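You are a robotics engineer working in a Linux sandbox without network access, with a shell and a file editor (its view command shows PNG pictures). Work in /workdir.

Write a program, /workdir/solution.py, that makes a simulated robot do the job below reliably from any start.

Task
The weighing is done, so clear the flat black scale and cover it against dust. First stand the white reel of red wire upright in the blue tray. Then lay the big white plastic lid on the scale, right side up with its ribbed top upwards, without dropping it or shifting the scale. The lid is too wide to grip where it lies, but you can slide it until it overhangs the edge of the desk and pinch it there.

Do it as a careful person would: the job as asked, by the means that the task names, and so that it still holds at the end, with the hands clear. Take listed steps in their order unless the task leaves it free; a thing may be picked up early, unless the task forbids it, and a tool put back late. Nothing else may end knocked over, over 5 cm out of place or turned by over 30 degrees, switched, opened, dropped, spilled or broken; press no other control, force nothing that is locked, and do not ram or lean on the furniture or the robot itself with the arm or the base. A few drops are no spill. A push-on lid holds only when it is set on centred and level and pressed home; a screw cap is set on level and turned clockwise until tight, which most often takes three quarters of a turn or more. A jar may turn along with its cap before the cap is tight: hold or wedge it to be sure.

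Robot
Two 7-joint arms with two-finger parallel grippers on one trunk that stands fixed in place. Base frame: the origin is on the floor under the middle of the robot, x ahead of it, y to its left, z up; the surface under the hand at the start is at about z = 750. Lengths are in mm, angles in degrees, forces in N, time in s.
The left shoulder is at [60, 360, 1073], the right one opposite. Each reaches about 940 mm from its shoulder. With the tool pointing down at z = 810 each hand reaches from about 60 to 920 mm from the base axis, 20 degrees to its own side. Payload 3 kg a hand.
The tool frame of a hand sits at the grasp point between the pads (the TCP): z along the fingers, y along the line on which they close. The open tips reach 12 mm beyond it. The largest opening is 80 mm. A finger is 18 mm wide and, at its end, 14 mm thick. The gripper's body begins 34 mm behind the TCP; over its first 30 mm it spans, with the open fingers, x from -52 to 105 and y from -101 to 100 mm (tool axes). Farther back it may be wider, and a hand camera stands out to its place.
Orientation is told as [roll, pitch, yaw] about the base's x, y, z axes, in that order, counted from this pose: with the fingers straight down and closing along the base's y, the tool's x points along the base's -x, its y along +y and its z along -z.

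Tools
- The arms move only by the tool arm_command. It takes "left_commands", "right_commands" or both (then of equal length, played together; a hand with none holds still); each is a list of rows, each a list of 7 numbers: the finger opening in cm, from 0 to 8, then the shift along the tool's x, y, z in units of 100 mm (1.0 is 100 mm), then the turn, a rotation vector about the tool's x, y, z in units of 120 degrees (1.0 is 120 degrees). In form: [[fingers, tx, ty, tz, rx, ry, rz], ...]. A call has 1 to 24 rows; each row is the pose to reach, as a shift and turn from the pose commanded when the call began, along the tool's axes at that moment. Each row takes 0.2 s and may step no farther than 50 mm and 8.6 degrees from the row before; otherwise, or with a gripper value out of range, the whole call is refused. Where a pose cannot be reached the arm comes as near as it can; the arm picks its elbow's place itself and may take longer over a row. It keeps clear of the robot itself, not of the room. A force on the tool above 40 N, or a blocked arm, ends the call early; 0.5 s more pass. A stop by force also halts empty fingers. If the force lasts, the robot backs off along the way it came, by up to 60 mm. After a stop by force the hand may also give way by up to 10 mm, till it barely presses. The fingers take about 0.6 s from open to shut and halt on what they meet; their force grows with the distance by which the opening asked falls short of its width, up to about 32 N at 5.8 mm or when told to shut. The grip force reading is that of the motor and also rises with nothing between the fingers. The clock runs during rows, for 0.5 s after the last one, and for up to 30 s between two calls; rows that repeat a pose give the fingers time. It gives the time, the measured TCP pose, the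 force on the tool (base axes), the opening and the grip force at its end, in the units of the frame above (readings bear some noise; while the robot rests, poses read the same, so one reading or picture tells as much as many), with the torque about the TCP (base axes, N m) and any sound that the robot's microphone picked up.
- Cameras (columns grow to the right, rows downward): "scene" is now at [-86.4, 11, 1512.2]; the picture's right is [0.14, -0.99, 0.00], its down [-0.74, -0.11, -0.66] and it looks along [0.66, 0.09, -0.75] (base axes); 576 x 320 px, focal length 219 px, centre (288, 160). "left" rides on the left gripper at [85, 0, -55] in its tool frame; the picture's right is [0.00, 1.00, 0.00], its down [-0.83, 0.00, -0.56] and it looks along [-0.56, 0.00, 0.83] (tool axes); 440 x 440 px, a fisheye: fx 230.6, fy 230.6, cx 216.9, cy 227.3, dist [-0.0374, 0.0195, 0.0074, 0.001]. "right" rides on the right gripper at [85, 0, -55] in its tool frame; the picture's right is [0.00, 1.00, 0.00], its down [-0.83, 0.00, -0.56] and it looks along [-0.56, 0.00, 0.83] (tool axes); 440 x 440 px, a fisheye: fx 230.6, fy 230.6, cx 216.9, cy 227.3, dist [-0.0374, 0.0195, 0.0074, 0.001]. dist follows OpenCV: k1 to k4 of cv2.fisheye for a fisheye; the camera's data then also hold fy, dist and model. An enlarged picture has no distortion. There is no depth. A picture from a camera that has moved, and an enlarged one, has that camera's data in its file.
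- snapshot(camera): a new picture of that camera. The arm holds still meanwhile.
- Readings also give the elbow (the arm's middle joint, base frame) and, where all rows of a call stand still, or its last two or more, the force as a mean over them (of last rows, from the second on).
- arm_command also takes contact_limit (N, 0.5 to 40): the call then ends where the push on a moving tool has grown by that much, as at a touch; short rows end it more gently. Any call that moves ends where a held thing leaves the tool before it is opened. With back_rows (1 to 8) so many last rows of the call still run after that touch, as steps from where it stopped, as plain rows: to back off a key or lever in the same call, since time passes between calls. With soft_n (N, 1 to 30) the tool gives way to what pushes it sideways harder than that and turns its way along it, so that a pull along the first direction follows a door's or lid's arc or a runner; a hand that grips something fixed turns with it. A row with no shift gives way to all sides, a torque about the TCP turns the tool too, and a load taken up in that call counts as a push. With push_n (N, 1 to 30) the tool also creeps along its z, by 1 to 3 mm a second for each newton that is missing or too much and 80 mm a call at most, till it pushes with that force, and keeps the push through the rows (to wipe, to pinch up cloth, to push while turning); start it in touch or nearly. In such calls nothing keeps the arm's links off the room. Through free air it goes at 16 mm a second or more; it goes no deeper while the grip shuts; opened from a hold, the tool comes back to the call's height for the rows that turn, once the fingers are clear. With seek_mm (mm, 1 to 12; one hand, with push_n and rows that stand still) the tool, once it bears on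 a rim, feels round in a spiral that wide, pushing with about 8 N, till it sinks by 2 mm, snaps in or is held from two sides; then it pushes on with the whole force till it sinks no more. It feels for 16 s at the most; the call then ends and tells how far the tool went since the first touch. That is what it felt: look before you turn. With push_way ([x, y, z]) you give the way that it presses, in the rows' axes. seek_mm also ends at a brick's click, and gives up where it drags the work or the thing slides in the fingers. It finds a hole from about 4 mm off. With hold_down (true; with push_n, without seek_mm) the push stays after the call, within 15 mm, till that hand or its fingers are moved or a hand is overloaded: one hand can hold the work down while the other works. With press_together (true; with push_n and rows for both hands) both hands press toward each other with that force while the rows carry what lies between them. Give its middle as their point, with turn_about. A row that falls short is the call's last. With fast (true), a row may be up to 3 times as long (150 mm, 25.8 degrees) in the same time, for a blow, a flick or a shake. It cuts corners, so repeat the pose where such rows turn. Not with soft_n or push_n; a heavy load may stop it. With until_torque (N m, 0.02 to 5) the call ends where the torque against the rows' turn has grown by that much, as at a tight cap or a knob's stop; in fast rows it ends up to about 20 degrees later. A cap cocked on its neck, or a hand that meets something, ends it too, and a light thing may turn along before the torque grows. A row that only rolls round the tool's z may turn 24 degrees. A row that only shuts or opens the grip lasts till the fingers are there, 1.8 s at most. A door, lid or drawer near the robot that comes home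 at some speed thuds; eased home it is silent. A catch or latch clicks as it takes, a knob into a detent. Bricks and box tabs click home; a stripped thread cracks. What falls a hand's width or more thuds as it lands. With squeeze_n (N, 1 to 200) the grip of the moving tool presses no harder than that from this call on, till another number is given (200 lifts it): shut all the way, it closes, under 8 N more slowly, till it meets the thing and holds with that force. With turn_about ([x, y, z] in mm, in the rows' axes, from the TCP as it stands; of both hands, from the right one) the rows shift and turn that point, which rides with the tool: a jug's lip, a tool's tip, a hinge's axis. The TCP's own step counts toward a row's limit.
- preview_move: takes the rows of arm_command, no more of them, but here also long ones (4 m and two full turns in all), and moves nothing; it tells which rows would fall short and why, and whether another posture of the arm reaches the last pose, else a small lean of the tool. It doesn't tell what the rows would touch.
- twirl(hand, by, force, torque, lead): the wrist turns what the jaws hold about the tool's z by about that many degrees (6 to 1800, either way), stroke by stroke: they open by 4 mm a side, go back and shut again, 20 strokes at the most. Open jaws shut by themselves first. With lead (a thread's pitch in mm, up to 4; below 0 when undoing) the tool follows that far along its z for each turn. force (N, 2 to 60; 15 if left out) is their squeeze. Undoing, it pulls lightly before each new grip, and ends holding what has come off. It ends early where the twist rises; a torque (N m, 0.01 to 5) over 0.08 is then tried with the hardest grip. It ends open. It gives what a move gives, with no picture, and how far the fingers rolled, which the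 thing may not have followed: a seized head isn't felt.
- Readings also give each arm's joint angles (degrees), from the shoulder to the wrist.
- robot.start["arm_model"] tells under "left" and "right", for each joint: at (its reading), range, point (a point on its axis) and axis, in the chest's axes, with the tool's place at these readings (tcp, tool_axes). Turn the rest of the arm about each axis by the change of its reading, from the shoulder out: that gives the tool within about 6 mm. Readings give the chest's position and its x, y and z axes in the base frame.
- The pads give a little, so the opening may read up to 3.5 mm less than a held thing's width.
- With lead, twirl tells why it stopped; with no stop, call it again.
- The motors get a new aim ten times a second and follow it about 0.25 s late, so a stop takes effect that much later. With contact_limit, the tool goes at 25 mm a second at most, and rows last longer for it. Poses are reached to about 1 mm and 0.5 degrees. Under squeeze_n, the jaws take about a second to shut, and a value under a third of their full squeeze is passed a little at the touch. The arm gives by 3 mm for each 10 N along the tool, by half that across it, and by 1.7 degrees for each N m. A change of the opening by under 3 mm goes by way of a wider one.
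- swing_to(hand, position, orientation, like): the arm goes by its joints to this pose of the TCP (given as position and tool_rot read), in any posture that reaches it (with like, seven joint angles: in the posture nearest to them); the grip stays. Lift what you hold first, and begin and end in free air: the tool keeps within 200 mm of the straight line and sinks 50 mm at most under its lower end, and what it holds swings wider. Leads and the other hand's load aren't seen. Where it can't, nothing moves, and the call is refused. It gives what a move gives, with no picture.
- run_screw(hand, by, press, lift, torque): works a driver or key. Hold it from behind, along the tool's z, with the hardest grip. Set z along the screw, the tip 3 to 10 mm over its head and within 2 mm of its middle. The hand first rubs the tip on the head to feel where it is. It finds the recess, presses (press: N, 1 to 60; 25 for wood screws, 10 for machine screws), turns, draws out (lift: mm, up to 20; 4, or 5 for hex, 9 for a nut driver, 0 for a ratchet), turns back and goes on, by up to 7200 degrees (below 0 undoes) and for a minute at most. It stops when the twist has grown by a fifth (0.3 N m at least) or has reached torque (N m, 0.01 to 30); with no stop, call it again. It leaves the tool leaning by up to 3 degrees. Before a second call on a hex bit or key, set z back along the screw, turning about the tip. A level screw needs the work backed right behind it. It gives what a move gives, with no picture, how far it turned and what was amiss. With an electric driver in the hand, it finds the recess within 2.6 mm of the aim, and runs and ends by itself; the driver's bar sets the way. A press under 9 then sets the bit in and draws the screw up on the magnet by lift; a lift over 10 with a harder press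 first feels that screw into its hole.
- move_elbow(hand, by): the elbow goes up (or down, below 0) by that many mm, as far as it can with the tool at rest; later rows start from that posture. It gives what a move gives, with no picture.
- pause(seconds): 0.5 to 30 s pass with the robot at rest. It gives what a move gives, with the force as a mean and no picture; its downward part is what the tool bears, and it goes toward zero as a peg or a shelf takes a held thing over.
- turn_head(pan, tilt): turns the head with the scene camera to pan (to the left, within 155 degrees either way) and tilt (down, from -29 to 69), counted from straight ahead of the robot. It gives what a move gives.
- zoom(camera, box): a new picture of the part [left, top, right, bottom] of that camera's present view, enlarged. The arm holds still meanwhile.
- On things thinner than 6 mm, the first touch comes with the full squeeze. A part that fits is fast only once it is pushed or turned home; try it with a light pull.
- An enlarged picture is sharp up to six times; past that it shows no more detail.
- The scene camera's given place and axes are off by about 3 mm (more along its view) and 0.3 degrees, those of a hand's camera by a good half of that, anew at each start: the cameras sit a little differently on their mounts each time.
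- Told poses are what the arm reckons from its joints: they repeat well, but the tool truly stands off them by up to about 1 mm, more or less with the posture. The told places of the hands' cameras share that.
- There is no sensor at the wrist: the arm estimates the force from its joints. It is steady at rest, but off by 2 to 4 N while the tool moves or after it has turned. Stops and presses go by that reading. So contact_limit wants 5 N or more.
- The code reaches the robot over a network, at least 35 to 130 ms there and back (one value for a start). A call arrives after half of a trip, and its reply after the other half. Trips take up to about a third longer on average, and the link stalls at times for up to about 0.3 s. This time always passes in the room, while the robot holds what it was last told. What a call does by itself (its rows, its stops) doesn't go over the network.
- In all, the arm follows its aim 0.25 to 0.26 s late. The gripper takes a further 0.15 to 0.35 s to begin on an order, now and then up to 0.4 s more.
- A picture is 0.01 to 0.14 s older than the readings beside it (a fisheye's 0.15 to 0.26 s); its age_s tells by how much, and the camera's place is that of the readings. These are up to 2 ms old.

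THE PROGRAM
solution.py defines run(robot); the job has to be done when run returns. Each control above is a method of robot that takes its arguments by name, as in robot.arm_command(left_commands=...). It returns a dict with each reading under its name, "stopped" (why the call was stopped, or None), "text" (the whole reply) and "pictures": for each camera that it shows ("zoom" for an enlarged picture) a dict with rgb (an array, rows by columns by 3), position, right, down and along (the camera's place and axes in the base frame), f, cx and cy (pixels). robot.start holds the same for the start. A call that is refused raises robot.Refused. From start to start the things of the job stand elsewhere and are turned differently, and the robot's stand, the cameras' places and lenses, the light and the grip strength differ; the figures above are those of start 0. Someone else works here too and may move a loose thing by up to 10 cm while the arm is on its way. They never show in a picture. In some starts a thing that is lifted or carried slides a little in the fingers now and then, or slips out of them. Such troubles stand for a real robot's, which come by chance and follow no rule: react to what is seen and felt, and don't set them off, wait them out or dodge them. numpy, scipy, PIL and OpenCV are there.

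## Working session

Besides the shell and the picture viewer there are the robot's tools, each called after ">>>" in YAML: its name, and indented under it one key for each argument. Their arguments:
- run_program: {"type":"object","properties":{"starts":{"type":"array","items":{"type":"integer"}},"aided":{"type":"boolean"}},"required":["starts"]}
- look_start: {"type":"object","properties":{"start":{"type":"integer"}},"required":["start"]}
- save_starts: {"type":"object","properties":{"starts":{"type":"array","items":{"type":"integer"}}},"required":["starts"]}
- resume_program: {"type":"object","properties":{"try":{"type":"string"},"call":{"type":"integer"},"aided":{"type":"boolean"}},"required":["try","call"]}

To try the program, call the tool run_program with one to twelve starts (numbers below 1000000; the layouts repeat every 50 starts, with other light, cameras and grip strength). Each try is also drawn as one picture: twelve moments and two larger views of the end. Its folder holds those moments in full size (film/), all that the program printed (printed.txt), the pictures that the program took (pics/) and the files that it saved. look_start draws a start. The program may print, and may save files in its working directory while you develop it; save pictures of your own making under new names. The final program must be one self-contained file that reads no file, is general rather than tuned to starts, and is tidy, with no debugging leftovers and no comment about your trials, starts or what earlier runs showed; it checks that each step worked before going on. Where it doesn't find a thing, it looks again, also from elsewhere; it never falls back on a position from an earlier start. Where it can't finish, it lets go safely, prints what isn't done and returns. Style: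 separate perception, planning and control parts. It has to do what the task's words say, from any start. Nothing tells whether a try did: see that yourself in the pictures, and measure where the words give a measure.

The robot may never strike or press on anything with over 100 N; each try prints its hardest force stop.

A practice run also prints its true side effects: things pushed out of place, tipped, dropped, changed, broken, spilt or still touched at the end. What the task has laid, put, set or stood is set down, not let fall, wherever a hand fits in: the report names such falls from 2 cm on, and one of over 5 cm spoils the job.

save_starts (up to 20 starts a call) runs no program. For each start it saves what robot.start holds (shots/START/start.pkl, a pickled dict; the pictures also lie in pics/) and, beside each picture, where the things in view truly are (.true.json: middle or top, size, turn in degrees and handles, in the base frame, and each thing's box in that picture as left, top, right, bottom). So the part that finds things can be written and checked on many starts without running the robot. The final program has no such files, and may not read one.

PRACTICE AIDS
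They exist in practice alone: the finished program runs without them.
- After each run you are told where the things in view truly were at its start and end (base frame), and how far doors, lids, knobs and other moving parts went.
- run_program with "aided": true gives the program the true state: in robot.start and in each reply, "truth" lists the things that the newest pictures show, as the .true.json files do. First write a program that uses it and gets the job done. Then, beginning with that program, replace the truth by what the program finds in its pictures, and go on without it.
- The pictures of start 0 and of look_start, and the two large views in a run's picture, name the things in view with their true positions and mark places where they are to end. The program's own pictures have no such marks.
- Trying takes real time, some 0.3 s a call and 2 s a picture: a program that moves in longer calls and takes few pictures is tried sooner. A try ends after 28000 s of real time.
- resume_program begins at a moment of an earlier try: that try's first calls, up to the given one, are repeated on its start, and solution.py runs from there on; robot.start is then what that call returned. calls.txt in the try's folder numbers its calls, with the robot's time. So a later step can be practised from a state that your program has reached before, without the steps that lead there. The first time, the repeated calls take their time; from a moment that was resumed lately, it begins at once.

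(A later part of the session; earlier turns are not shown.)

>>> run_program:
  starts: [1,11,68,73,65,76,62,56]
  aided: true

```text
start 1: the program ran to its end; ended at 194 s after 107 calls; force stops 0; side effects: none; picture: runs/034_start1/film.png
truly, at the start (base frame, mm): red wire reel middle [510.0, 202.0, 791.0], turned -90.0 degrees; blue board tray top [790.0, -50.0, 752.0], turned -90.0 degrees; box lid middle [486.0, -180.0, 762.0], turned 76.0 degrees; parts scale middle [510.0, 220.0, 759.0], turned 180.0 degrees; parts scale tare button middle [455.0, 306.0, 769.0], slid to -0.0 (shut 0.0, open 2.0); blue board tray middle [790.0, -50.0, 761.0], turned -90.0 degrees; pliers middle [643.0, 468.0, 758.0], turned -84.0 degrees; bench supply voltage knob middle [846.0, 246.0, 812.0], turned to 0.0 degrees (shut 0.0, open 270.0); bench supply current limit knob middle [846.0, 295.0, 812.0], turned to 135.0 degrees (shut 0.0, open 270.0); cross screwdriver middle [795.0, 430.0, 765.0], turned -86.0 degrees; black supply lead middle [837.0, 172.0, 752.0]; kit tester function knob middle [871.0, 379.0, 808.0], turned to 0.0 degrees (shut 0.0, open 270.0); red supply lead middle [844.0, 166.0, 752.0]; driver board middle [940.0, -205.0, 760.0], turned 91.0 degrees; number 4 gate lead middle [923.0, -60.0, 752.0]; number 2 gate lead middle [933.0, -59.0, 753.0]
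truly, at the end (base frame, mm): red wire reel middle [796.0, -48.0, 775.0], turned -119.0 degrees; blue board tray top [790.0, -50.0, 752.0], turned -90.0 degrees; box lid middle [505.0, 184.0, 764.0], turned 90.0 degrees; blue board tray middle [790.0, -50.0, 761.0], turned -90.0 degrees; supply lead plug middle [720.0, 115.0, 753.0], turned -90.0 degrees; driver power lead middle [921.0, -58.0, 752.0]; number 4 gate lead middle [923.0, -60.0, 752.0]; number 2 gate lead middle [933.0, -59.0, 753.0]; number 3 gate lead middle [938.0, -54.0, 753.0]; number 1 gate lead middle [942.0, -50.0, 752.0]; 4A gate lead plug middle [947.0, -152.0, 753.0], turned -110.0 degrees; green plug middle [891.0, -260.0, 753.0], turned -53.0 degrees; red plug middle [956.0, -13.0, 753.0], turned 122.0 degrees; 2A gate lead plug middle [963.0, -128.0, 753.0], turned 52.0 degrees; driver board middle [940.0, -205.0, 760.0], turned 91.0 degrees; 3A gate lead plug middle [960.0, -147.0, 753.0], turned -133.0 degrees
truly, parts that move: parts scale tare button slides from 0 (shut) to 2 (open) mm: -0 at the start, -0 to 0.2 on the way, 0.2 at the end; bench supply voltage knob turns from 0 (shut) to 270 (open) degrees: 0 at the start, 0 to 0 on the way, 0 at the end; bench supply current limit knob turns from 0 (shut) to 270 (open) degrees: 135 at the start, 135 to 135 on the way, 135 at the end; kit tester function knob turns from 0 (shut) to 270 (open) degrees: 0 at the start, 0 to 0 on the way, 0 at the end; bench supply power button slides from 0 (shut) to 2 (open) mm: -0 at the start, -0 to -0 on the way, -0 at the end; pulse rate knob turns from 0 (shut) to 270 (open) degrees: 0 at the start, 0 to 0 on the way, 0 at the end
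! 96 feel<centre_lid<cover_scale  heard: click
Done: the reel stands in the tray and the lid covers the scale.

start 11: the program ran to its end; ended at 293 s after 182 calls; force stops 0; side effects: none; picture: runs/034_start11/film.png
truly, at the start (base frame, mm): red wire reel middle [560.0, 202.0, 791.0], turned -90.0 degrees; blue board tray top [840.0, -50.0, 752.0], turned -90.0 degrees; box lid middle [592.0, -119.0, 762.0], turned -100.0 degrees; parts scale middle [560.0, 220.0, 759.0], turned 180.0 degrees; parts scale tare button middle [505.0, 306.0, 769.0], slid to -0.0 (shut 0.0, open 2.0); blue board tray middle [840.0, -50.0, 761.0], turned -90.0 degrees; bench supply voltage knob middle [896.0, 246.0, 812.0], turned to 0.0 degrees (shut 0.0, open 270.0); bench supply current limit knob middle [896.0, 295.0, 812.0], turned to 135.0 degrees (shut 0.0, open 270.0); pliers middle [693.0, 468.0, 758.0], turned -84.0 degrees; kit tester function knob middle [921.0, 379.0, 808.0], turned to 0.0 degrees (shut 0.0, open 270.0); driver board middle [990.0, -205.0, 760.0], turned 91.0 degrees
truly, at the end (base frame, mm): red wire reel middle [840.0, -49.0, 775.0], turned -116.0 degrees; blue board tray top [840.0, -50.0, 752.0], turned -90.0 degrees; box lid middle [556.0, 185.0, 764.0], turned -90.0 degrees; blue board tray middle [840.0, -50.0, 761.0], turned -90.0 degrees; supply lead plug middle [770.0, 115.0, 753.0], turned -90.0 degrees; driver power lead middle [971.0, -58.0, 752.0]; number 4 gate lead middle [973.0, -60.0, 752.0]; number 2 gate lead middle [983.0, -59.0, 753.0]; number 3 gate lead middle [988.0, -54.0, 753.0]; number 1 gate lead middle [992.0, -50.0, 752.0]; 4A gate lead plug middle [997.0, -152.0, 753.0], turned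 -110.0 degrees; green plug middle [941.0, -260.0, 753.0], turned -53.0 degrees; red plug middle [1006.0, -13.0, 753.0], turned 122.0 degrees; 2A gate lead plug middle [1013.0, -128.0, 753.0], turned 52.0 degrees; driver board middle [990.0, -205.0, 760.0], turned 91.0 degrees; 3A gate lead plug middle [1010.0, -147.0, 753.0], turned -133.0 degrees
truly, parts that move: parts scale tare button slides from 0 (shut) to 2 (open) mm: -0 at the start, -0 to 0.3 on the way, 0.3 at the end; bench supply voltage knob turns from 0 (shut) to 270 (open) degrees: 0 at the start, 0 to 0 on the way, 0 at the end; bench supply current limit knob turns from 0 (shut) to 270 (open) degrees: 135 at the start, 135 to 135 on the way, 135 at the end; kit tester function knob turns from 0 (shut) to 270 (open) degrees: 0 at the start, 0 to 0 on the way, 0 at the end; bench supply power button slides from 0 (shut) to 2 (open) mm: -0 at the start, -0 to -0 on the way, -0 at the end
Done: the reel stands in the tray and the lid covers the scale.

start 68: the program ran to its end; ended at 194 s after 109 calls; force stops 0; side effects: none; picture: runs/034_start68/film.png
truly, at the start (base frame, mm): red wire reel middle [510.0, 152.0, 791.0], turned -90.0 degrees; blue board tray top [790.0, -100.0, 752.0], turned -90.0 degrees; box lid middle [493.0, -300.0, 762.0], turned 84.0 degrees; parts scale middle [510.0, 170.0, 759.0], turned 180.0 degrees; parts scale tare button middle [455.0, 256.0, 769.0], slid to -0.0 (shut 0.0, open 2.0); bench supply voltage knob middle [846.0, 196.0, 812.0], turned to 0.0 degrees (shut 0.0, open 270.0); bench supply current limit knob middle [846.0, 245.0, 812.0], turned to 135.0 degrees (shut 0.0, open 270.0); black supply lead middle [837.0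, 122.0, 752.0]; pliers middle [643.0, 418.0, 758.0], turned -84.0 degrees; red supply lead middle [844.0, 116.0, 752.0]; kit tester function knob middle [871.0, 329.0, 808.0], turned to 0.0 degrees (shut 0.0, open 270.0); cross screwdriver middle [795.0, 380.0, 765.0], turned -86.0 degrees; bench supply middle [923.0, 220.0, 815.0], turned -90.0 degrees; blue board tray middle [790.0, -100.0, 761.0], turned -90.0 degrees; kit tester middle [940.0, 380.0, 800.0], turned -90.0 degrees
truly, at the end (base frame, mm): red wire reel middle [788.0, -100.0, 775.0], turned -119.0 degrees; blue board tray top [790.0, -100.0, 752.0], turned -90.0 degrees; box lid middle [508.0, 133.0, 764.0], turned 90.0 degrees; blue board tray middle [790.0, -100.0, 761.0], turned -90.0 degrees; supply lead plug middle [720.0, 65.0, 753.0], turned -90.0 degrees; driver power lead middle [921.0, -108.0, 752.0]; number 4 gate lead middle [923.0, -110.0, 752.0]; number 2 gate lead middle [933.0, -109.0, 753.0]; number 3 gate lead middle [938.0, -104.0, 753.0]; number 1 gate lead middle [942.0, -100.0, 752.0]; 4A gate lead plug middle [947.0, -202.0, 753.0], turned -110.0 degrees; red plug middle [956.0, -63.0, 753.0], turned 122.0 degrees; green plug middle [891.0, -310.0, 753.0], turned -53.0 degrees; 2A gate lead plug middle [963.0, -178.0, 753.0], turned 52.0 degrees; 3A gate lead plug middle [960.0, -197.0, 753.0], turned -133.0 degrees; driver board middle [940.0, -255.0, 760.0], turned 91.0 degrees
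truly, parts that move: parts scale tare button slides from 0 (shut) to 2 (open) mm: -0 at the start, -0 to 0.3 on the way, 0.3 at the end; bench supply voltage knob turns from 0 (shut) to 270 (open) degrees: 0 at the start, 0 to 0 on the way, 0 at the end; bench supply current limit knob turns from 0 (shut) to 270 (open) degrees: 135 at the start, 135 to 135 on the way, 135 at the end; kit tester function knob turns from 0 (shut) to 270 (open) degrees: 0 at the start, 0 to 0 on the way, 0 at the end; bench supply power button slides from 0 (shut) to 2 (open) mm: -0 at the start, -0 to -0 on the way, -0 at the end; pulse rate knob turns from 0 (shut) to 270 (open) degrees: 0 at the start, 0 to 0 on the way, 0 at the end; pulse width knob turns from 0 (shut) to 270 (open) degrees: 0 at the start, 0 to 0 on the way, 0 at the end
Done: the reel stands in the tray and the lid covers the scale.

start 73: the program ran to its end; ended at 196 s after 106 calls; force stops 0; side effects: none; picture: runs/034_start73/film.png
truly, at the start (base frame, mm): red wire reel middle [510.0, 202.0, 791.0], turned -90.0 degrees; blue board tray top [790.0, -50.0, 752.0], turned -90.0 degrees; box lid middle [478.0, -247.0, 762.0], turned -83.0 degrees; parts scale middle [510.0, 220.0, 759.0], turned 180.0 degrees; parts scale tare button middle [455.0, 306.0, 769.0], slid to -0.0 (shut 0.0, open 2.0); blue board tray middle [790.0, -50.0, 761.0], turned -90.0 degrees; pliers middle [643.0, 468.0, 758.0], turned -84.0 degrees; bench supply voltage knob middle [846.0, 246.0, 812.0], turned to 0.0 degrees (shut 0.0, open 270.0); bench supply current limit knob middle [846.0, 295.0, 812.0], turned to 135.0 degrees (shut 0.0, open 270.0)
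truly, at the end (base frame, mm): red wire reel middle [792.0, -51.0, 775.0], turned -118.0 degrees; blue board tray top [790.0, -50.0, 752.0], turned -90.0 degrees; box lid middle [507.0, 188.0, 764.0], turned -90.0 degrees; blue board tray middle [790.0, -50.0, 761.0], turned -90.0 degrees; supply lead plug middle [720.0, 115.0, 753.0], turned -90.0 degrees; driver power lead middle [921.0, -58.0, 752.0]; number 4 gate lead middle [923.0, -60.0, 752.0]; number 2 gate lead middle [933.0, -59.0, 753.0]; number 3 gate lead middle [938.0, -54.0, 753.0]; number 1 gate lead middle [942.0, -50.0, 752.0]; 4A gate lead plug middle [947.0, -152.0, 753.0], turned -110.0 degrees; green plug middle [891.0, -260.0, 753.0], turned -53.0 degrees; red plug middle [956.0, -13.0, 753.0], turned 122.0 degrees; driver board middle [940.0, -205.0, 760.0], turned 91.0 degrees; 2A gate lead plug middle [963.0, -128.0, 753.0], turned 52.0 degrees; 3A gate lead plug middle [960.0, -147.0, 753.0], turned -133.0 degrees
truly, parts that move: parts scale tare button slides from 0 (shut) to 2 (open) mm: -0 at the start, -0 to 0.3 on the way, 0.3 at the end; bench supply voltage knob turns from 0 (shut) to 270 (open) degrees: 0 at the start, 0 to 0 on the way, 0 at the end; bench supply current limit knob turns from 0 (shut) to 270 (open) degrees: 135 at the start, 135 to 135 on the way, 135 at the end; bench supply power button slides from 0 (shut) to 2 (open) mm: -0 at the start, -0 to -0 on the way, -0 at the end; kit tester function knob turns from 0 (shut) to 270 (open) degrees: 0 at the start, 0 to 0 on the way, 0 at the end
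Done: the reel stands in the tray and the lid covers the scale.

start 65: the program ran to its end; ended at 224 s after 126 calls; force stops 0; side effects: none; picture: runs/034_start65/film.png
truly, at the start (base frame, mm): red wire reel middle [560.0, 202.0, 791.0], turned -90.0 degrees; blue board tray top [840.0, -50.0, 752.0], turned -90.0 degrees; box lid middle [559.0, -203.0, 762.0], turned 170.0 degrees; parts scale middle [560.0, 220.0, 759.0], turned 180.0 degrees; parts scale tare button middle [505.0, 306.0, 769.0], slid to -0.0 (shut 0.0, open 2.0); pliers middle [693.0, 468.0, 758.0], turned -84.0 degrees; bench supply current limit knob middle [896.0, 295.0, 812.0], turned to 135.0 degrees (shut 0.0, open 270.0); cross screwdriver middle [845.0, 430.0, 765.0], turned -86.0 degrees; bench supply voltage knob middle [896.0, 246.0, 812.0], turned to 0.0 degrees (shut 0.0, open 270.0); kit tester function knob middle [921.0, 379.0, 808.0], turned to 0.0 degrees (shut 0.0, open 270.0); practice board middle [760.0, 610.0, 753.0], turned -82.0 degrees; black supply lead middle [887.0, 172.0, 752.0]; red supply lead middle [894.0, 166.0, 752.0]
truly, at the end (base frame, mm): red wire reel middle [837.0, -52.0, 775.0], turned -114.0 degrees; blue board tray top [840.0, -50.0, 752.0], turned -90.0 degrees; box lid middle [556.0, 186.0, 764.0], turned 90.0 degrees; blue board tray middle [840.0, -50.0, 761.0], turned -90.0 degrees; supply lead plug middle [770.0, 115.0, 753.0], turned -90.0 degrees; driver power lead middle [971.0, -58.0, 752.0]; number 4 gate lead middle [973.0, -60.0, 752.0]; number 2 gate lead middle [983.0, -59.0, 753.0]; number 3 gate lead middle [988.0, -54.0, 753.0]; number 1 gate lead middle [992.0, -50.0, 752.0]; 4A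 gate lead plug middle [997.0, -152.0, 753.0], turned -110.0 degrees; green plug middle [941.0, -260.0, 753.0], turned -53.0 degrees; red plug middle [1006.0, -13.0, 753.0], turned 122.0 degrees; driver board middle [990.0, -205.0, 760.0], turned 91.0 degrees; 2A gate lead plug middle [1013.0, -128.0, 753.0], turned 52.0 degrees; 3A gate lead plug middle [1010.0, -147.0, 753.0], turned -133.0 degrees
truly, parts that move: parts scale tare button slides from 0 (shut) to 2 (open) mm: -0 at the start, -0 to 0.3 on the way, 0.3 at the end; bench supply current limit knob turns from 0 (shut) to 270 (open) degrees: 135 at the start, 135 to 135 on the way, 135 at the end; bench supply voltage knob turns from 0 (shut) to 270 (open) degrees: 0 at the start, 0 to 0 on the way, 0 at the end; kit tester function knob turns from 0 (shut) to 270 (open) degrees: 0 at the start, 0 to 0 on the way, 0 at the end; bench supply power button slides from 0 (shut) to 2 (open) mm: -0 at the start, -0 to -0 on the way, -0 at the end
Done: the reel stands in the tray and the lid covers the scale.

start 76: the program ran to its end; ended at 193 s after 105 calls; force stops 0; side effects: none; picture: runs/034_start76/film.png
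truly, at the start (base frame, mm): red wire reel middle [610.0, 202.0, 791.0], turned -90.0 degrees; blue board tray top [890.0, -50.0, 752.0], turned -90.0 degrees; box lid middle [610.0, -139.0, 762.0], turned -73.0 degrees; parts scale middle [610.0, 220.0, 759.0], turned 180.0 degrees; parts scale tare button middle [555.0, 306.0, 769.0], slid to -0.0 (shut 0.0, open 2.0); pliers middle [743.0, 468.0, 758.0], turned -84.0 degrees; cross screwdriver middle [895.0, 430.0, 765.0], turned -86.0 degrees; bench supply current limit knob middle [946.0, 295.0, 812.0], turned to 135.0 degrees (shut 0.0, open 270.0)
truly, at the end (base frame, mm): red wire reel middle [890.0, -47.0, 775.0], turned -115.0 degrees; blue board tray top [890.0, -50.0, 752.0], turned -90.0 degrees; box lid middle [604.0, 182.0, 764.0], turned -90.0 degrees; blue board tray middle [890.0, -50.0, 761.0], turned -90.0 degrees; supply lead plug middle [820.0, 115.0, 753.0], turned -90.0 degrees; driver power lead middle [1021.0, -58.0, 752.0]; number 4 gate lead middle [1023.0, -60.0, 752.0]; number 2 gate lead middle [1033.0, -59.0, 753.0]; number 3 gate lead middle [1038.0, -54.0, 753.0]; number 1 gate lead middle [1042.0, -50.0, 752.0]; 4A gate lead plug middle [1047.0, -153.0, 753.0], turned -110.0 degrees; red plug middle [1056.0, -13.0, 753.0], turned 122.0 degrees; green plug middle [991.0, -260.0, 753.0], turned -53.0 degrees; 2A gate lead plug middle [1063.0, -128.0, 753.0], turned 52.0 degrees; 3A gate lead plug middle [1060.0, -147.0, 753.0], turned -133.0 degrees; driver board middle [1040.0, -205.0, 760.0], turned 91.0 degrees
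truly, parts that move: parts scale tare button slides from 0 (shut) to 2 (open) mm: -0 at the start, -0 to 0.2 on the way, 0.2 at the end; bench supply current limit knob turns from 0 (shut) to 270 (open) degrees: 135 at the start, 135 to 135 on the way, 135 at the end; bench supply voltage knob turns from 0 (shut) to 270 (open) degrees: 0 at the start, 0 to 0 on the way, 0 at the end; bench supply power button slides from 0 (shut) to 2 (open) mm: -0 at the start, -0 to -0 on the way, -0 at the end; kit tester function knob turns from 0 (shut) to 270 (open) degrees: 0 at the start, 0 to 0 on the way, 0 at the end
! 72 grip<ease_open<lay_lid_down  right hand out of reach, approached as far as the arm can: row 1 (row 1: the arm can't take that pose from this posture; short by 0.0 mm and 3.0 degrees)
Done: the reel stands in the tray and the lid covers the scale.

start 62: the program ran to its end; ended at 189 s after 107 calls; force stops 0; side effects: none; picture: runs/034_start62/film.png
truly, at the start (base frame, mm): red wire reel middle [510.0, 252.0, 791.0], turned -90.0 degrees; blue board tray top [790.0, 0.0, 752.0], turned -90.0 degrees; box lid middle [521.0, -71.0, 762.0], turned 92.0 degrees; parts scale middle [510.0, 270.0, 759.0], turned 180.0 degrees; parts scale tare button middle [455.0, 356.0, 769.0], slid to -0.0 (shut 0.0, open 2.0); pliers middle [643.0, 518.0, 758.0], turned -84.0 degrees; bench supply current limit knob middle [846.0, 345.0, 812.0], turned to 135.0 degrees (shut 0.0, open 270.0); bench supply voltage knob middle [846.0, 296.0, 812.0], turned to 0.0 degrees (shut 0.0, open 270.0); cross screwdriver middle [795.0, 480.0, 765.0], turned -86.0 degrees; kit tester function knob middle [871.0, 429.0, 808.0], turned to 0.0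 degrees (shut 0.0, open 270.0); blue board tray middle [790.0, 0.0, 761.0], turned -90.0 degrees; black supply lead middle [837.0, 222.0, 752.0]
truly, at the end (base frame, mm): red wire reel middle [794.0, -2.0, 775.0], turned -113.0 degrees; blue board tray top [790.0, 0.0, 752.0], turned -90.0 degrees; box lid middle [508.0, 234.0, 764.0], turned 90.0 degrees; blue board tray middle [790.0, 0.0, 761.0], turned -90.0 degrees; supply lead plug middle [720.0, 165.0, 753.0], turned -90.0 degrees; driver power lead middle [921.0, -8.0, 752.0]; number 4 gate lead middle [923.0, -10.0, 752.0]; number 2 gate lead middle [933.0, -9.0, 753.0]; number 3 gate lead middle [938.0, -4.0, 753.0]; number 1 gate lead middle [942.0, 0.0, 752.0]; 4A gate lead plug middle [947.0, -102.0, 753.0], turned -110.0 degrees; green plug middle [891.0, -210.0, 753.0], turned -53.0 degrees; driver board middle [940.0, -155.0, 760.0], turned 91.0 degrees; 2A gate lead plug middle [963.0, -78.0, 753.0], turned 52.0 degrees; red plug middle [956.0, 37.0, 753.0], turned 122.0 degrees; 3A gate lead plug middle [960.0, -97.0, 753.0], turned -133.0 degrees
truly, parts that move: parts scale tare button slides from 0 (shut) to 2 (open) mm: -0 at the start, -0 to 0.3 on the way, 0.3 at the end; bench supply current limit knob turns from 0 (shut) to 270 (open) degrees: 135 at the start, 135 to 135 on the way, 135 at the end; bench supply voltage knob turns from 0 (shut) to 270 (open) degrees: 0 at the start, 0 to 0 on the way, 0 at the end; kit tester function knob turns from 0 (shut) to 270 (open) degrees: 0 at the start, 0 to 0 on the way, 0 at the end; bench supply power button slides from 0 (shut) to 2 (open) mm: -0 at the start, -0 to -0 on the way, -0 at the end
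! 74 grip<ease_open<lay_lid_down  right hand out of reach, approached as far as the arm can: row 1 (row 1: the arm can't take that pose from this posture; short by 0.0 mm and 3.0 degrees)
Done: the reel stands in the tray and the lid covers the scale.

start 56: the program ran to its end; ended at 187 s after 106 calls; force stops 0; side effects: none; picture: runs/034_start56/film.png
truly, at the start (base frame, mm): red wire reel middle [510.0, 202.0, 791.0], turned -90.0 degrees; blue board tray top [790.0, -50.0, 752.0], turned -90.0 degrees; box lid middle [501.0, -249.0, 762.0], turned -102.0 degrees; parts scale middle [510.0, 220.0, 759.0], turned 180.0 degrees; parts scale tare button middle [455.0, 306.0, 769.0], slid to -0.0 (shut 0.0, open 2.0); blue board tray middle [790.0, -50.0, 761.0], turned -90.0 degrees; bench supply voltage knob middle [846.0, 246.0, 812.0], turned to 0.0 degrees (shut 0.0, open 270.0); pliers middle [643.0, 468.0, 758.0], turned -84.0 degrees; bench supply current limit knob middle [846.0, 295.0, 812.0], turned to 135.0 degrees (shut 0.0, open 270.0); black supply lead middle [837.0, 172.0, 752.0]; red supply lead middle [844.0, 166.0, 752.0]
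truly, at the end (base frame, mm): red wire reel middle [789.0, -52.0, 775.0], turned -118.0 degrees; blue board tray top [790.0, -50.0, 752.0], turned -90.0 degrees; box lid middle [503.0, 188.0, 764.0], turned -90.0 degrees; blue board tray middle [790.0, -50.0, 761.0], turned -90.0 degrees; supply lead plug middle [720.0, 115.0, 753.0], turned -90.0 degrees; driver power lead middle [921.0, -58.0, 752.0]; number 4 gate lead middle [923.0, -60.0, 752.0]; number 2 gate lead middle [933.0, -59.0, 753.0]; number 3 gate lead middle [938.0, -54.0, 753.0]; number 1 gate lead middle [942.0, -50.0, 752.0]; 4A gate lead plug middle [947.0, -152.0, 753.0], turned -110.0 degrees; green plug middle [891.0, -260.0, 753.0], turned -53.0 degrees; driver board middle [940.0, -205.0, 760.0], turned 91.0 degrees; red plug middle [956.0, -13.0, 753.0], turned 122.0 degrees; 2A gate lead plug middle [963.0, -128.0, 753.0], turned 52.0 degrees; 3A gate lead plug middle [960.0, -147.0, 753.0], turned -133.0 degrees
truly, parts that move: parts scale tare button slides from 0 (shut) to 2 (open) mm: -0 at the start, -0 to 0.3 on the way, 0.3 at the end; bench supply voltage knob turns from 0 (shut) to 270 (open) degrees: 0 at the start, 0 to 0 on the way, 0 at the end; bench supply current limit knob turns from 0 (shut) to 270 (open) degrees: 135 at the start, 135 to 135 on the way, 135 at the end; bench supply power button slides from 0 (shut) to 2 (open) mm: -0 at the start, -0 to -0 on the way, -0 at the end; kit tester function knob turns from 0 (shut) to 270 (open) degrees: 0 at the start, 0 to 0 on the way, 0 at the end; pulse rate knob turns from 0 (shut) to 270 (open) degrees: 0 at the start, 0 to 0 on the way, 0 at the end; pulse width knob turns from 0 (shut) to 270 (open) degrees: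 0 at the start, 0 to 0 on the way, 0 at the end
Done: the reel stands in the tray and the lid covers the scale.
```

```bash
cd /workdir; ls; ls runs | tail -20; wc -l src/*; cat dev/build.sh
```

```text
dev
pics
runs
shots
solution.py
src
start0
031_start3
031_start4
031_start7
032_start1
032_start11
032_start13
032_start24
032_start25
032_start4
032_start57
032_start72
033_start1
034_start1
034_start11
034_start56
034_start62
034_start65
034_start68
034_start73
034_start76
   94 src/a_head.py
  334 src/b_perception.py
  300 src/c_planning.py
  119 src/d_control.py
  419 src/e_job.py
   48 src/z_dev.py
 1314 total
#!/bin/sh
cd /workdir
cat src/a_head.py src/b_perception.py src/c_planning.py src/d_control.py src/e_job.py > solution.py
[ "$1" = final ] || cat src/z_dev.py >> solution.py
python -c "import ast;ast.parse(open('solution.py').read())"
```

```bash
cd /workdir; cat src/a_head.py src/b_perception.py
```

```text
"""Stand the wire reel in the blue tray, then cover the scale with the big lid.

Lengths are in mm and angles in degrees, in the robot's base frame.
"""
from dataclasses import dataclass
from functools import cache
from itertools import product, takewhile
from typing import Callable

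import cv2
import numpy as np
from scipy.spatial.transform import Rotation

DESK_Z = 750.0
UP = np.array([0.0, 0.0, 1.0])


# =============================================================================
# Geometry
# =============================================================================

def about_z(degrees):
    return Rotation.from_euler("z", degrees, degrees=True).as_matrix()


def heading(degrees):
    """The level unit vector at this angle from the base's x."""
    return about_z(degrees)[:, 0]


def bearing(vector):
    return float(np.degrees(np.arctan2(vector[1], vector[0])))


def wrap(angle, period):
    return (angle + period / 2) % period - period / 2


def level_distance(a, b):
    return float(np.linalg.norm(np.subtract(a[:2], b[:2])))


@dataclass(frozen=True)
class Pose:
    """A hand's TCP, or the middle of a thing's foot with x along its length."""
    position: np.ndarray
    rotation: np.ndarray

    @staticmethod
    def level(x, y, z, yaw=0.0):
        return Pose(np.array([x, y, z], float), about_z(yaw))

    @property
    def yaw(self):
        return bearing(self.rotation[:, 0])

    @property
    def tilt(self):
        return float(np.degrees(np.arccos(np.clip(self.rotation[2, 2], -1, 1))))

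    def flat(self):
        """The same place and yaw, lying level on the desk."""
        return Pose.level(*self.position[:2], DESK_Z, self.yaw)

    def to_base(self, points):
        return np.asarray(points, float) @ self.rotation.T + self.position

    def to_local(self, points):
        return (np.asarray(points, float) - self.position) @ self.rotation

    def shifted(self, by):
        return Pose(self.position + by, self.rotation)

    def at_height(self, z):
        return self.shifted(UP * (z - self.position[2]))

    def turned(self, rotation, pivot):
        return Pose(pivot + rotation @ (self.position - pivot), rotation @ self.rotation)

    def carried(self, start, end):
        """Where this pose goes when it rides on a frame that moves from start to end."""
        return Pose(end.to_base(start.to_local(self.position)),
                    end.rotation @ start.rotation.T @ self.rotation)

    def turn_to(self, other):
        """The rotation vector from this pose to the other, in this pose's axes."""
        return Rotation.from_matrix(self.rotation.T @ other.rotation).as_rotvec(degrees=True)

    def towards(self, other, share):
        turn = Rotation.from_rotvec(self.turn_to(other) * share, degrees=True).as_matrix()
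        return Pose(self.position + (other.position - self.position) * share,
                    self.rotation @ turn)


# =============================================================================
# Perception
# =============================================================================

WOOD_COLOUR = np.array([0.62, 0.43, 0.30], np.float32)  # where the lid's white is 1
HAND_CAMERA_PLACE = np.array([85.0, 0.0, -55.0])        # in the tool frame
HAND_CAMERA_AXES = np.array([[0.0, 1.0, 0.0], [-0.83, 0.0, -0.56], [-0.56, 0.0, 0.83]])


def whiteness(rgb):
    return 2 * rgb.min(axis=-1) - rgb.max(axis=-1)


def blueness(rgb):
    return np.minimum(rgb[..., 2] - rgb[..., 0], 0.25)


def greyness(rgb):
    """High on the glossy black scale, in its highlight too; low on wood, in shadow too."""
    return 3 * (rgb[..., 2] - rgb[..., 0]) / (rgb[..., 2] + rgb[..., 0] + 0.2)


def greenness(rgb):
    return 2 * rgb[..., 1] - rgb[..., 0] - rgb[..., 2]


def brownness(rgb):
    return (rgb[..., 0] - rgb[..., 1]) / (rgb[..., 0] + 0.1) * 2


# How readily a fit shifts a thing along x, y and z, and turns it about them.
SLIDING = (30, 30, 0, 0, 0, 30)
LEVEL = (30, 30, 1, 0, 0, 30)
UPRIGHT = (30, 30, 10, 0, 0, 0)
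LOOSE = (30, 30, 10, 10, 10, 30)
LEAST_FALL = 0.06  # the least step of a picture measure that counts as an edge


@dataclass(frozen=True)
class Shape:
    """A thing whose plan is a rectangle with round corners."""
    name: str
    length: float
    width: float
    corner: float
    wall: tuple           # (inset, height) of the lower and the upper edge, as they show
    feature: Callable     # a picture measure that is higher on the thing than around it
    slack: tuple
    least_support: float  # the share of its outline that must show as an edge
    fuzz: float = 2.0     # how far off the outline that edge may lie

    @property
    def height(self):
        return self.wall[-1][1]

    def rim(self, pose, height=0.0):
        """Points round the thing at this height above its foot."""
        return pose.to_base(self.outline()[0] + height * UP)

    @cache
    def outline(self, spacing=4.0):
        """Points round the plan and their outward normals, in the thing's own frame."""
        core = np.array([self.length, self.width, 0.0]) / 2 - [self.corner, self.corner, 0.0]
        corners = core * [[1, 1, 0], [-1, 1, 0], [-1, -1, 0], [1, -1, 0]]
        arc_count = max(2, int(np.pi / 2 * self.corner / spacing))
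        points, normals = [], []
        for i, centre in enumerate(corners):
            for k in range(arc_count):
                normals.append(heading(90 * (i + (k + 0.5) / arc_count)))
                points.append(centre + self.corner * normals[-1])
            side = corners[(i + 1) % 4] - centre
            count = int(np.linalg.norm(side) / spacing)
            for k in range(count):
                normals.append(heading(90 * (i + 1)))
                points.append(centre + side * (k + 0.5) / count + self.corner * normals[-1])
        return np.array(points), np.array(normals)

    def silhouette(self, pose, eye):
        """The points of the wall that bound the thing as seen from eye, and their normals."""
        points, normals = self.outline(min(4.0, self.width / 30))
        rings = np.array([points - inset * normals + z * UP for inset, z in self.wall])
        sight = rings - pose.to_local(eye)
        outward = (sight * normals).sum(axis=-1) / np.maximum(-sight[..., 2], 1.0)
        chosen = rings[outward.argmax(axis=0), np.arange(len(points))]
        return pose.to_base(chosen), normals @ pose.rotation.T

    def distance(self, pose, points):
        """How far points lie outside the plan; below 0 inside it."""
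        core = np.array([self.length, self.width]) / 2 - self.corner
        over = np.abs(pose.to_local(points)[..., :2]) - core
        outside = np.linalg.norm(np.maximum(over, 0), axis=-1)
        return outside + np.minimum(over.max(axis=-1), 0) - self.corner

    def extent(self, pose, direction):
        """How far the plan reaches from its middle along a level direction."""
        along = np.abs(direction @ pose.rotation)[:2]
        return float(along @ (np.array([self.length, self.width]) / 2 - self.corner) + self.corner)


LID = Shape("lid", 360, 300, 50, ((0, 2), (0, 22)), whiteness, LOOSE, 0.8)
SCALE = Shape("scale", 220, 170, 20, ((2.4, 4), (2.4, 18)), greyness, LEVEL, 0.7, fuzz=4.5)
TRAY = Shape("tray", 150, 110, 2, ((0, 0), (0, 22)), blueness, LEVEL, 0.8)
REEL = Shape("reel", 66, 66, 33, ((-0.3, 46),), whiteness, UPRIGHT, 0.7)


class View:
    """One picture, with its colours referred to the desk's wood."""

    def __init__(self, picture, opening=None):
        self.picture = picture
        self.opening = opening  # of the fingers in front of a hand camera
        self.eye = np.array(picture["position"], float)
        self.axes = np.array([picture[name] for name in ("right", "down", "along")], float)
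        self.rgb = self._balanced(np.asarray(picture["rgb"], np.float32))
        self._hidden = np.zeros(self.rgb.shape[:2], np.uint8)
        self._features = {}

    @staticmethod
    def _balanced(rgb):
        rgb = cv2.GaussianBlur(rgb, (0, 0), 0.7)
        red, green, blue = np.moveaxis(rgb, -1, 0)
        wood = (red > 1.2 * green) & (red < 2.2 * green) & (green > 1.1 * blue) & (red > 40)
        if wood.mean() < 0.02:
            return rgb / np.percentile(rgb, 95)
        return rgb * (WOOD_COLOUR / np.median(rgb[wood], axis=0))

    def _rays(self, points):
        return (points - self.eye) @ self.axes.T

    def pixels(self, points):
        picture = self.picture
        x, y, z = np.moveaxis(self._rays(points), -1, 0)
        if picture.get("model") == "fisheye":
            radius = np.hypot(x, y) + 1e-9
            angle = np.arctan2(radius, z)
            bend = sum(k * angle ** (2 * i + 2) for i, k in enumerate(picture["dist"]))
            scale = angle * (1 + bend) / radius
        else:
            scale = 1 / np.maximum(z, 1e-3)
        return np.stack([picture["f"] * x * scale + picture["cx"],
                         picture.get("fy", picture["f"]) * y * scale + picture["cy"]], axis=-1)

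    def without(self, shape, pose):
        """Leaves out the part of the picture that a known thing takes up."""
        rims = np.vstack([shape.rim(pose), shape.rim(pose, shape.height)])
        hull = cv2.convexHull(self.pixels(rims).astype(np.int32))
        cv2.fillConvexPoly(self._hidden, hull, 1)
        cv2.polylines(self._hidden, [hull], True, 1, thickness=8)
        return self

    def sees(self, points):
        """Which points fall in the picture and are not behind the camera's own hand."""
        u, v = np.moveaxis(self.pixels(points).astype(int), -1, 0)
        rows, columns = self.rgb.shape[:2]
        seen = (u > 2) & (u < columns - 2) & (v > 2) & (v < rows - 2)
        seen &= self._hidden[v * seen, u * seen] == 0
        if self.opening is None:
            return seen
        rays = self._rays(points)
        seen &= rays[..., 2] > np.cos(np.radians(61)) * np.linalg.norm(rays, axis=-1)
        in_tool = rays @ HAND_CAMERA_AXES
        to_fingers = (10 - HAND_CAMERA_PLACE[0]) / np.minimum(in_tool[..., 0], -1e-6)
        across = np.abs(in_tool[..., 1] * to_fingers)
        ahead = HAND_CAMERA_PLACE[2] + in_tool[..., 2] * to_fingers
        gap = self.opening / 2
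        finger = (ahead < 18) & (across > gap - 8) & (across < gap + 45) & (to_fingers < 1)
        return seen & ~finger & (ahead > -22)

    def sample(self, feature, points):
        """A picture measure at a two-dimensional array of points."""
        if feature not in self._features:
            self._features[feature] = feature(self.rgb).astype(np.float32)
        uv = (self.pixels(points) - 0.5).astype(np.float32)
        return cv2.remap(self._features[feature], uv[..., 0], uv[..., 1], cv2.INTER_LINEAR,
                         borderMode=cv2.BORDER_REPLICATE)

    def edges(self, feature, points, normals, reach):
        """Where the measure falls most steeply along each normal, within reach of its point.

        Gives the offsets, the falls, a pixel's size there and which points are in sight.
        """
        tangents = np.cross(UP, normals)
        here = self.pixels(points)
        out, along = self.pixels(points + normals) - here, self.pixels(points + tangents) - here
        area = np.abs(out[:, 0] * along[:, 1] - out[:, 1] * along[:, 0])
        pixel = np.linalg.norm(along, axis=1) / np.maximum(area, 1e-3)
        span = np.maximum(reach, 2.5 * pixel)
        offsets = np.linspace(-1, 1, 41) * span[:, None]

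        def line(shift):
            return points[:, None] + (offsets + shift[:, None])[..., None] * normals[:, None]

        inner, outer = line(-1.2 * pixel), line(1.2 * pixel)
        fall = self.sample(feature, inner) - self.sample(feature, outer)
        peak = offsets[np.arange(len(points)), fall.argmax(axis=1)]
        strongest = fall.max(axis=1)
        near = np.abs(offsets - peak[:, None]) <= np.maximum(2 * pixel, span / 15)[:, None]
        weights = np.maximum(fall - 0.6 * strongest[:, None], 0) * near + 1e-9
        seen = self.sees(inner[:, 0]) & self.sees(points) & self.sees(outer[:, -1])
        return (offsets * weights).sum(axis=1) / weights.sum(axis=1), strongest, pixel, seen


@dataclass(frozen=True)
class Sighting:
    pose: Pose
    seen: float     # the share of the outline that is in sight
    support: float  # the share of that which lies on an edge of the picture
    spread: float   # how far, for each pixel of error, the pose could be off


def robust_solve(rows, targets, weights, scale):
    """Damped least squares that gives up on rows which miss by much more than scale."""
    solution = np.zeros(rows.shape[1])
    for loosening in (4, 2, 1, 1, 1):
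        kept = weights / (1 + ((targets - rows @ solution) / (scale * loosening)) ** 2) ** 2
        normal = rows.T @ (rows * kept[:, None]) + np.eye(rows.shape[1])
        solution = np.linalg.solve(normal, rows.T @ (kept * targets))
    return solution, np.linalg.inv(normal)


def fit_outline(views, shape, pose, slack=None):
    """Moves a guessed pose until the shape's silhouette lies on the pictures' edges."""
    lever, slack = shape.length / 2, np.array(slack or shape.slack, float)
    for reach in np.maximum((14, 14, 10, 7, 5, 3, 3), 1.5 * shape.fuzz):
        parts = []
        for view in views:
            points, normals = shape.silhouette(pose, view.eye)
            across = np.cross(points - view.eye, np.cross(pose.rotation[:, 2], normals))
            across /= (across * normals).sum(axis=1, keepdims=True)
            rows = np.hstack([across, np.cross(points - pose.position, across) / lever]) * slack
            parts.append((rows, *view.edges(shape.feature, points, normals, reach)))
        rows, offset, fall, pixel, seen = (np.concatenate(part) for part in zip(*parts))
        usable = seen & (fall > LEAST_FALL)
        noise = np.maximum(pixel, 0.8)
        weights = usable * np.clip(fall / (3 * LEAST_FALL), 0, 1) / noise ** 2
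        scatter = np.maximum(noise, max(reach / 4, shape.fuzz - 1.5))
        solution, variance = robust_solve(rows, offset, weights, scatter)
        step = np.clip(solution * slack, -2 * reach, 2 * reach)
        turn = Rotation.from_rotvec(step[3:] / lever).as_matrix()
        pose = pose.turned(turn, pose.position).shifted(step[:3])
    on_edge = usable & (np.abs(offset - rows @ solution) < np.maximum(1.2 * pixel, shape.fuzz))
    return Sighting(pose, float(seen.reshape(len(views), -1).any(axis=0).mean()),
                    float(on_edge.sum() / max(seen.sum(), 1)),
                    float((np.sqrt(np.diag(variance)) * slack)[[0, 1, 5]].max()))


def candidates(view, shape, foot_z, middle, radius, count=4):
    """Level poses near middle at which the shape's outline matches the picture best."""
    cell = 2.0 if shape.length < 100 else 4.0
    half = int((shape.length + shape.width) / 2.6 / cell) + 2
    steps = np.arange(-half - int(radius / cell), half + int(radius / cell) + 1) * cell
    x, y = np.meshgrid(middle[0] + steps, middle[1] + steps, indexing="ij")
    plane = np.stack([x, y, np.full_like(x, foot_z + np.mean([z for _, z in shape.wall]))], -1)
    seen = cv2.erode(view.sees(plane).astype(np.float32), np.ones((5, 5)))
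    slopes = np.array(np.gradient(cv2.GaussianBlur(view.sample(shape.feature, plane), (0, 0), 1.3)))
    slopes *= seen / (np.linalg.norm(slopes, axis=0) + 0.03)

    points, normals = shape.outline(cell)
    yaws = [0.0] if shape.length == 2 * shape.corner else np.arange(0, 180, 600 / shape.length)
    best, best_yaw = np.full(x.shape, -1.0), np.zeros(x.shape)
    for yaw in yaws:
        turn = about_z(yaw)
        i, j = (np.rint(points @ turn.T / cell).astype(int)[:, :2] + half).T
        score = np.zeros(x.shape, np.float32)
        for axis in (0, 1):
            template = np.zeros((2 * half + 1, 2 * half + 1), np.float32)
            np.add.at(template, (i, j), -(normals @ turn.T)[:, axis] / len(points))
            score += cv2.filter2D(slopes[axis], -1, template, borderType=cv2.BORDER_CONSTANT)
        best_yaw[score > best] = yaw
        best = np.maximum(best, score)

    best[np.hypot(x - middle[0], y - middle[1]) > radius] = -1
    found = []
    for _ in range(count):
        at = np.unravel_index(best.argmax(), best.shape)
        found.append(Pose.level(x[at], y[at], foot_z, best_yaw[at]))
        best[np.hypot(x - x[at], y - y[at]) < shape.width / 8] = -1
    return found


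def has_hub(view, reel):
    """Whether a white disc has the reel's dark hole in its middle."""
    circle = np.array([heading(angle) for angle in range(0, 360, 30)])
    rings = reel.to_base(np.array([2.5 * circle, 12 * circle]) + REEL.height * UP)
    hole, flange = np.median(view.sample(whiteness, rings), axis=1)
    return flange - hole > 0.12


def convincing(view, shape, sighting, least_seen):
    return (sighting.support >= shape.least_support and sighting.seen >= least_seen
            and sighting.spread < 3 and sighting.pose.tilt < 20
            and (shape is not REEL or has_hub(view, sighting.pose)))


def locate(view, shape, guess, radius, least_seen=0.6):
    """The pose of a thing within radius of a guessed pose, or None."""
    fit = fit_outline([view], shape, guess)
    if convincing(view, shape, fit, least_seen) and fit.support > 0.9:
        return fit.pose
    poses = candidates(view, shape, guess.position[2], guess.position, radius)
    fits = [fit] + [fit_outline([view], shape, pose) for pose in poses]
    fits = [fit for fit in fits if convincing(view, shape, fit, least_seen)
            and abs(fit.pose.position[2] - guess.position[2]) < 30]
    return max(fits, key=lambda fit: fit.support ** 2 * fit.seen).pose if fits else None


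def facing_display(view, scale):
    """The scale's pose with x towards the end that has the display and the tare button."""
    patch = np.array([[[x, y, SCALE.height] for y in range(-26, 27, 4)] for x in range(77, 97, 3)])
    other = scale.turned(about_z(180), scale.position)
    return max(scale, other, key=lambda pose: view.sample(greenness, pose.to_base(patch)).mean())


def locate_desk_edge(view, scale):
    """A pose on the desk's front edge before the scale, x pointing into the desk, or None."""
    ahead = np.arange(-420.0, -SCALE.extent(scale, heading(0)) - 10, 3.0)
    aside = np.arange(-380.0, 260.0, 4.0)
    x, y = np.meshgrid(scale.position[0] + ahead, scale.position[1] + aside, indexing="ij")
    plane = np.stack([x, y, np.full_like(x, DESK_Z)], axis=-1)
    brown, seen = view.sample(brownness, plane), view.sees(plane)
    rise = np.clip(brown[4:] - brown[:-4], -0.25, 0.25) * (seen[4:] & seen[:-4])
    edge = Pose.level(x[rise.sum(axis=1).argmax() + 2, 0], scale.position[1], DESK_Z)
    for reach in (25, 14, 7, 4):
        points = edge.to_base(aside[:, None] * heading(90))
        normals = np.tile(-edge.rotation[:, 0], (len(points), 1))
        offset, fall, pixel, seen = view.edges(brownness, points, normals, reach)
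        rows = np.stack([-np.ones_like(aside), np.radians(aside)], axis=1)
        usable = seen & (fall > LEAST_FALL)
        (shift, turn), _ = robust_solve(rows, offset, 10.0 * usable, max(reach / 4, 1.5))
        edge = Pose.level(*edge.to_base([shift, 0, 0]), edge.yaw + turn)
    on_edge = usable & (np.abs(offset - rows @ [shift, turn]) < np.maximum(pixel, 2.0))
    return edge if on_edge.sum() > max(40, 0.6 * seen.sum()) else None
```

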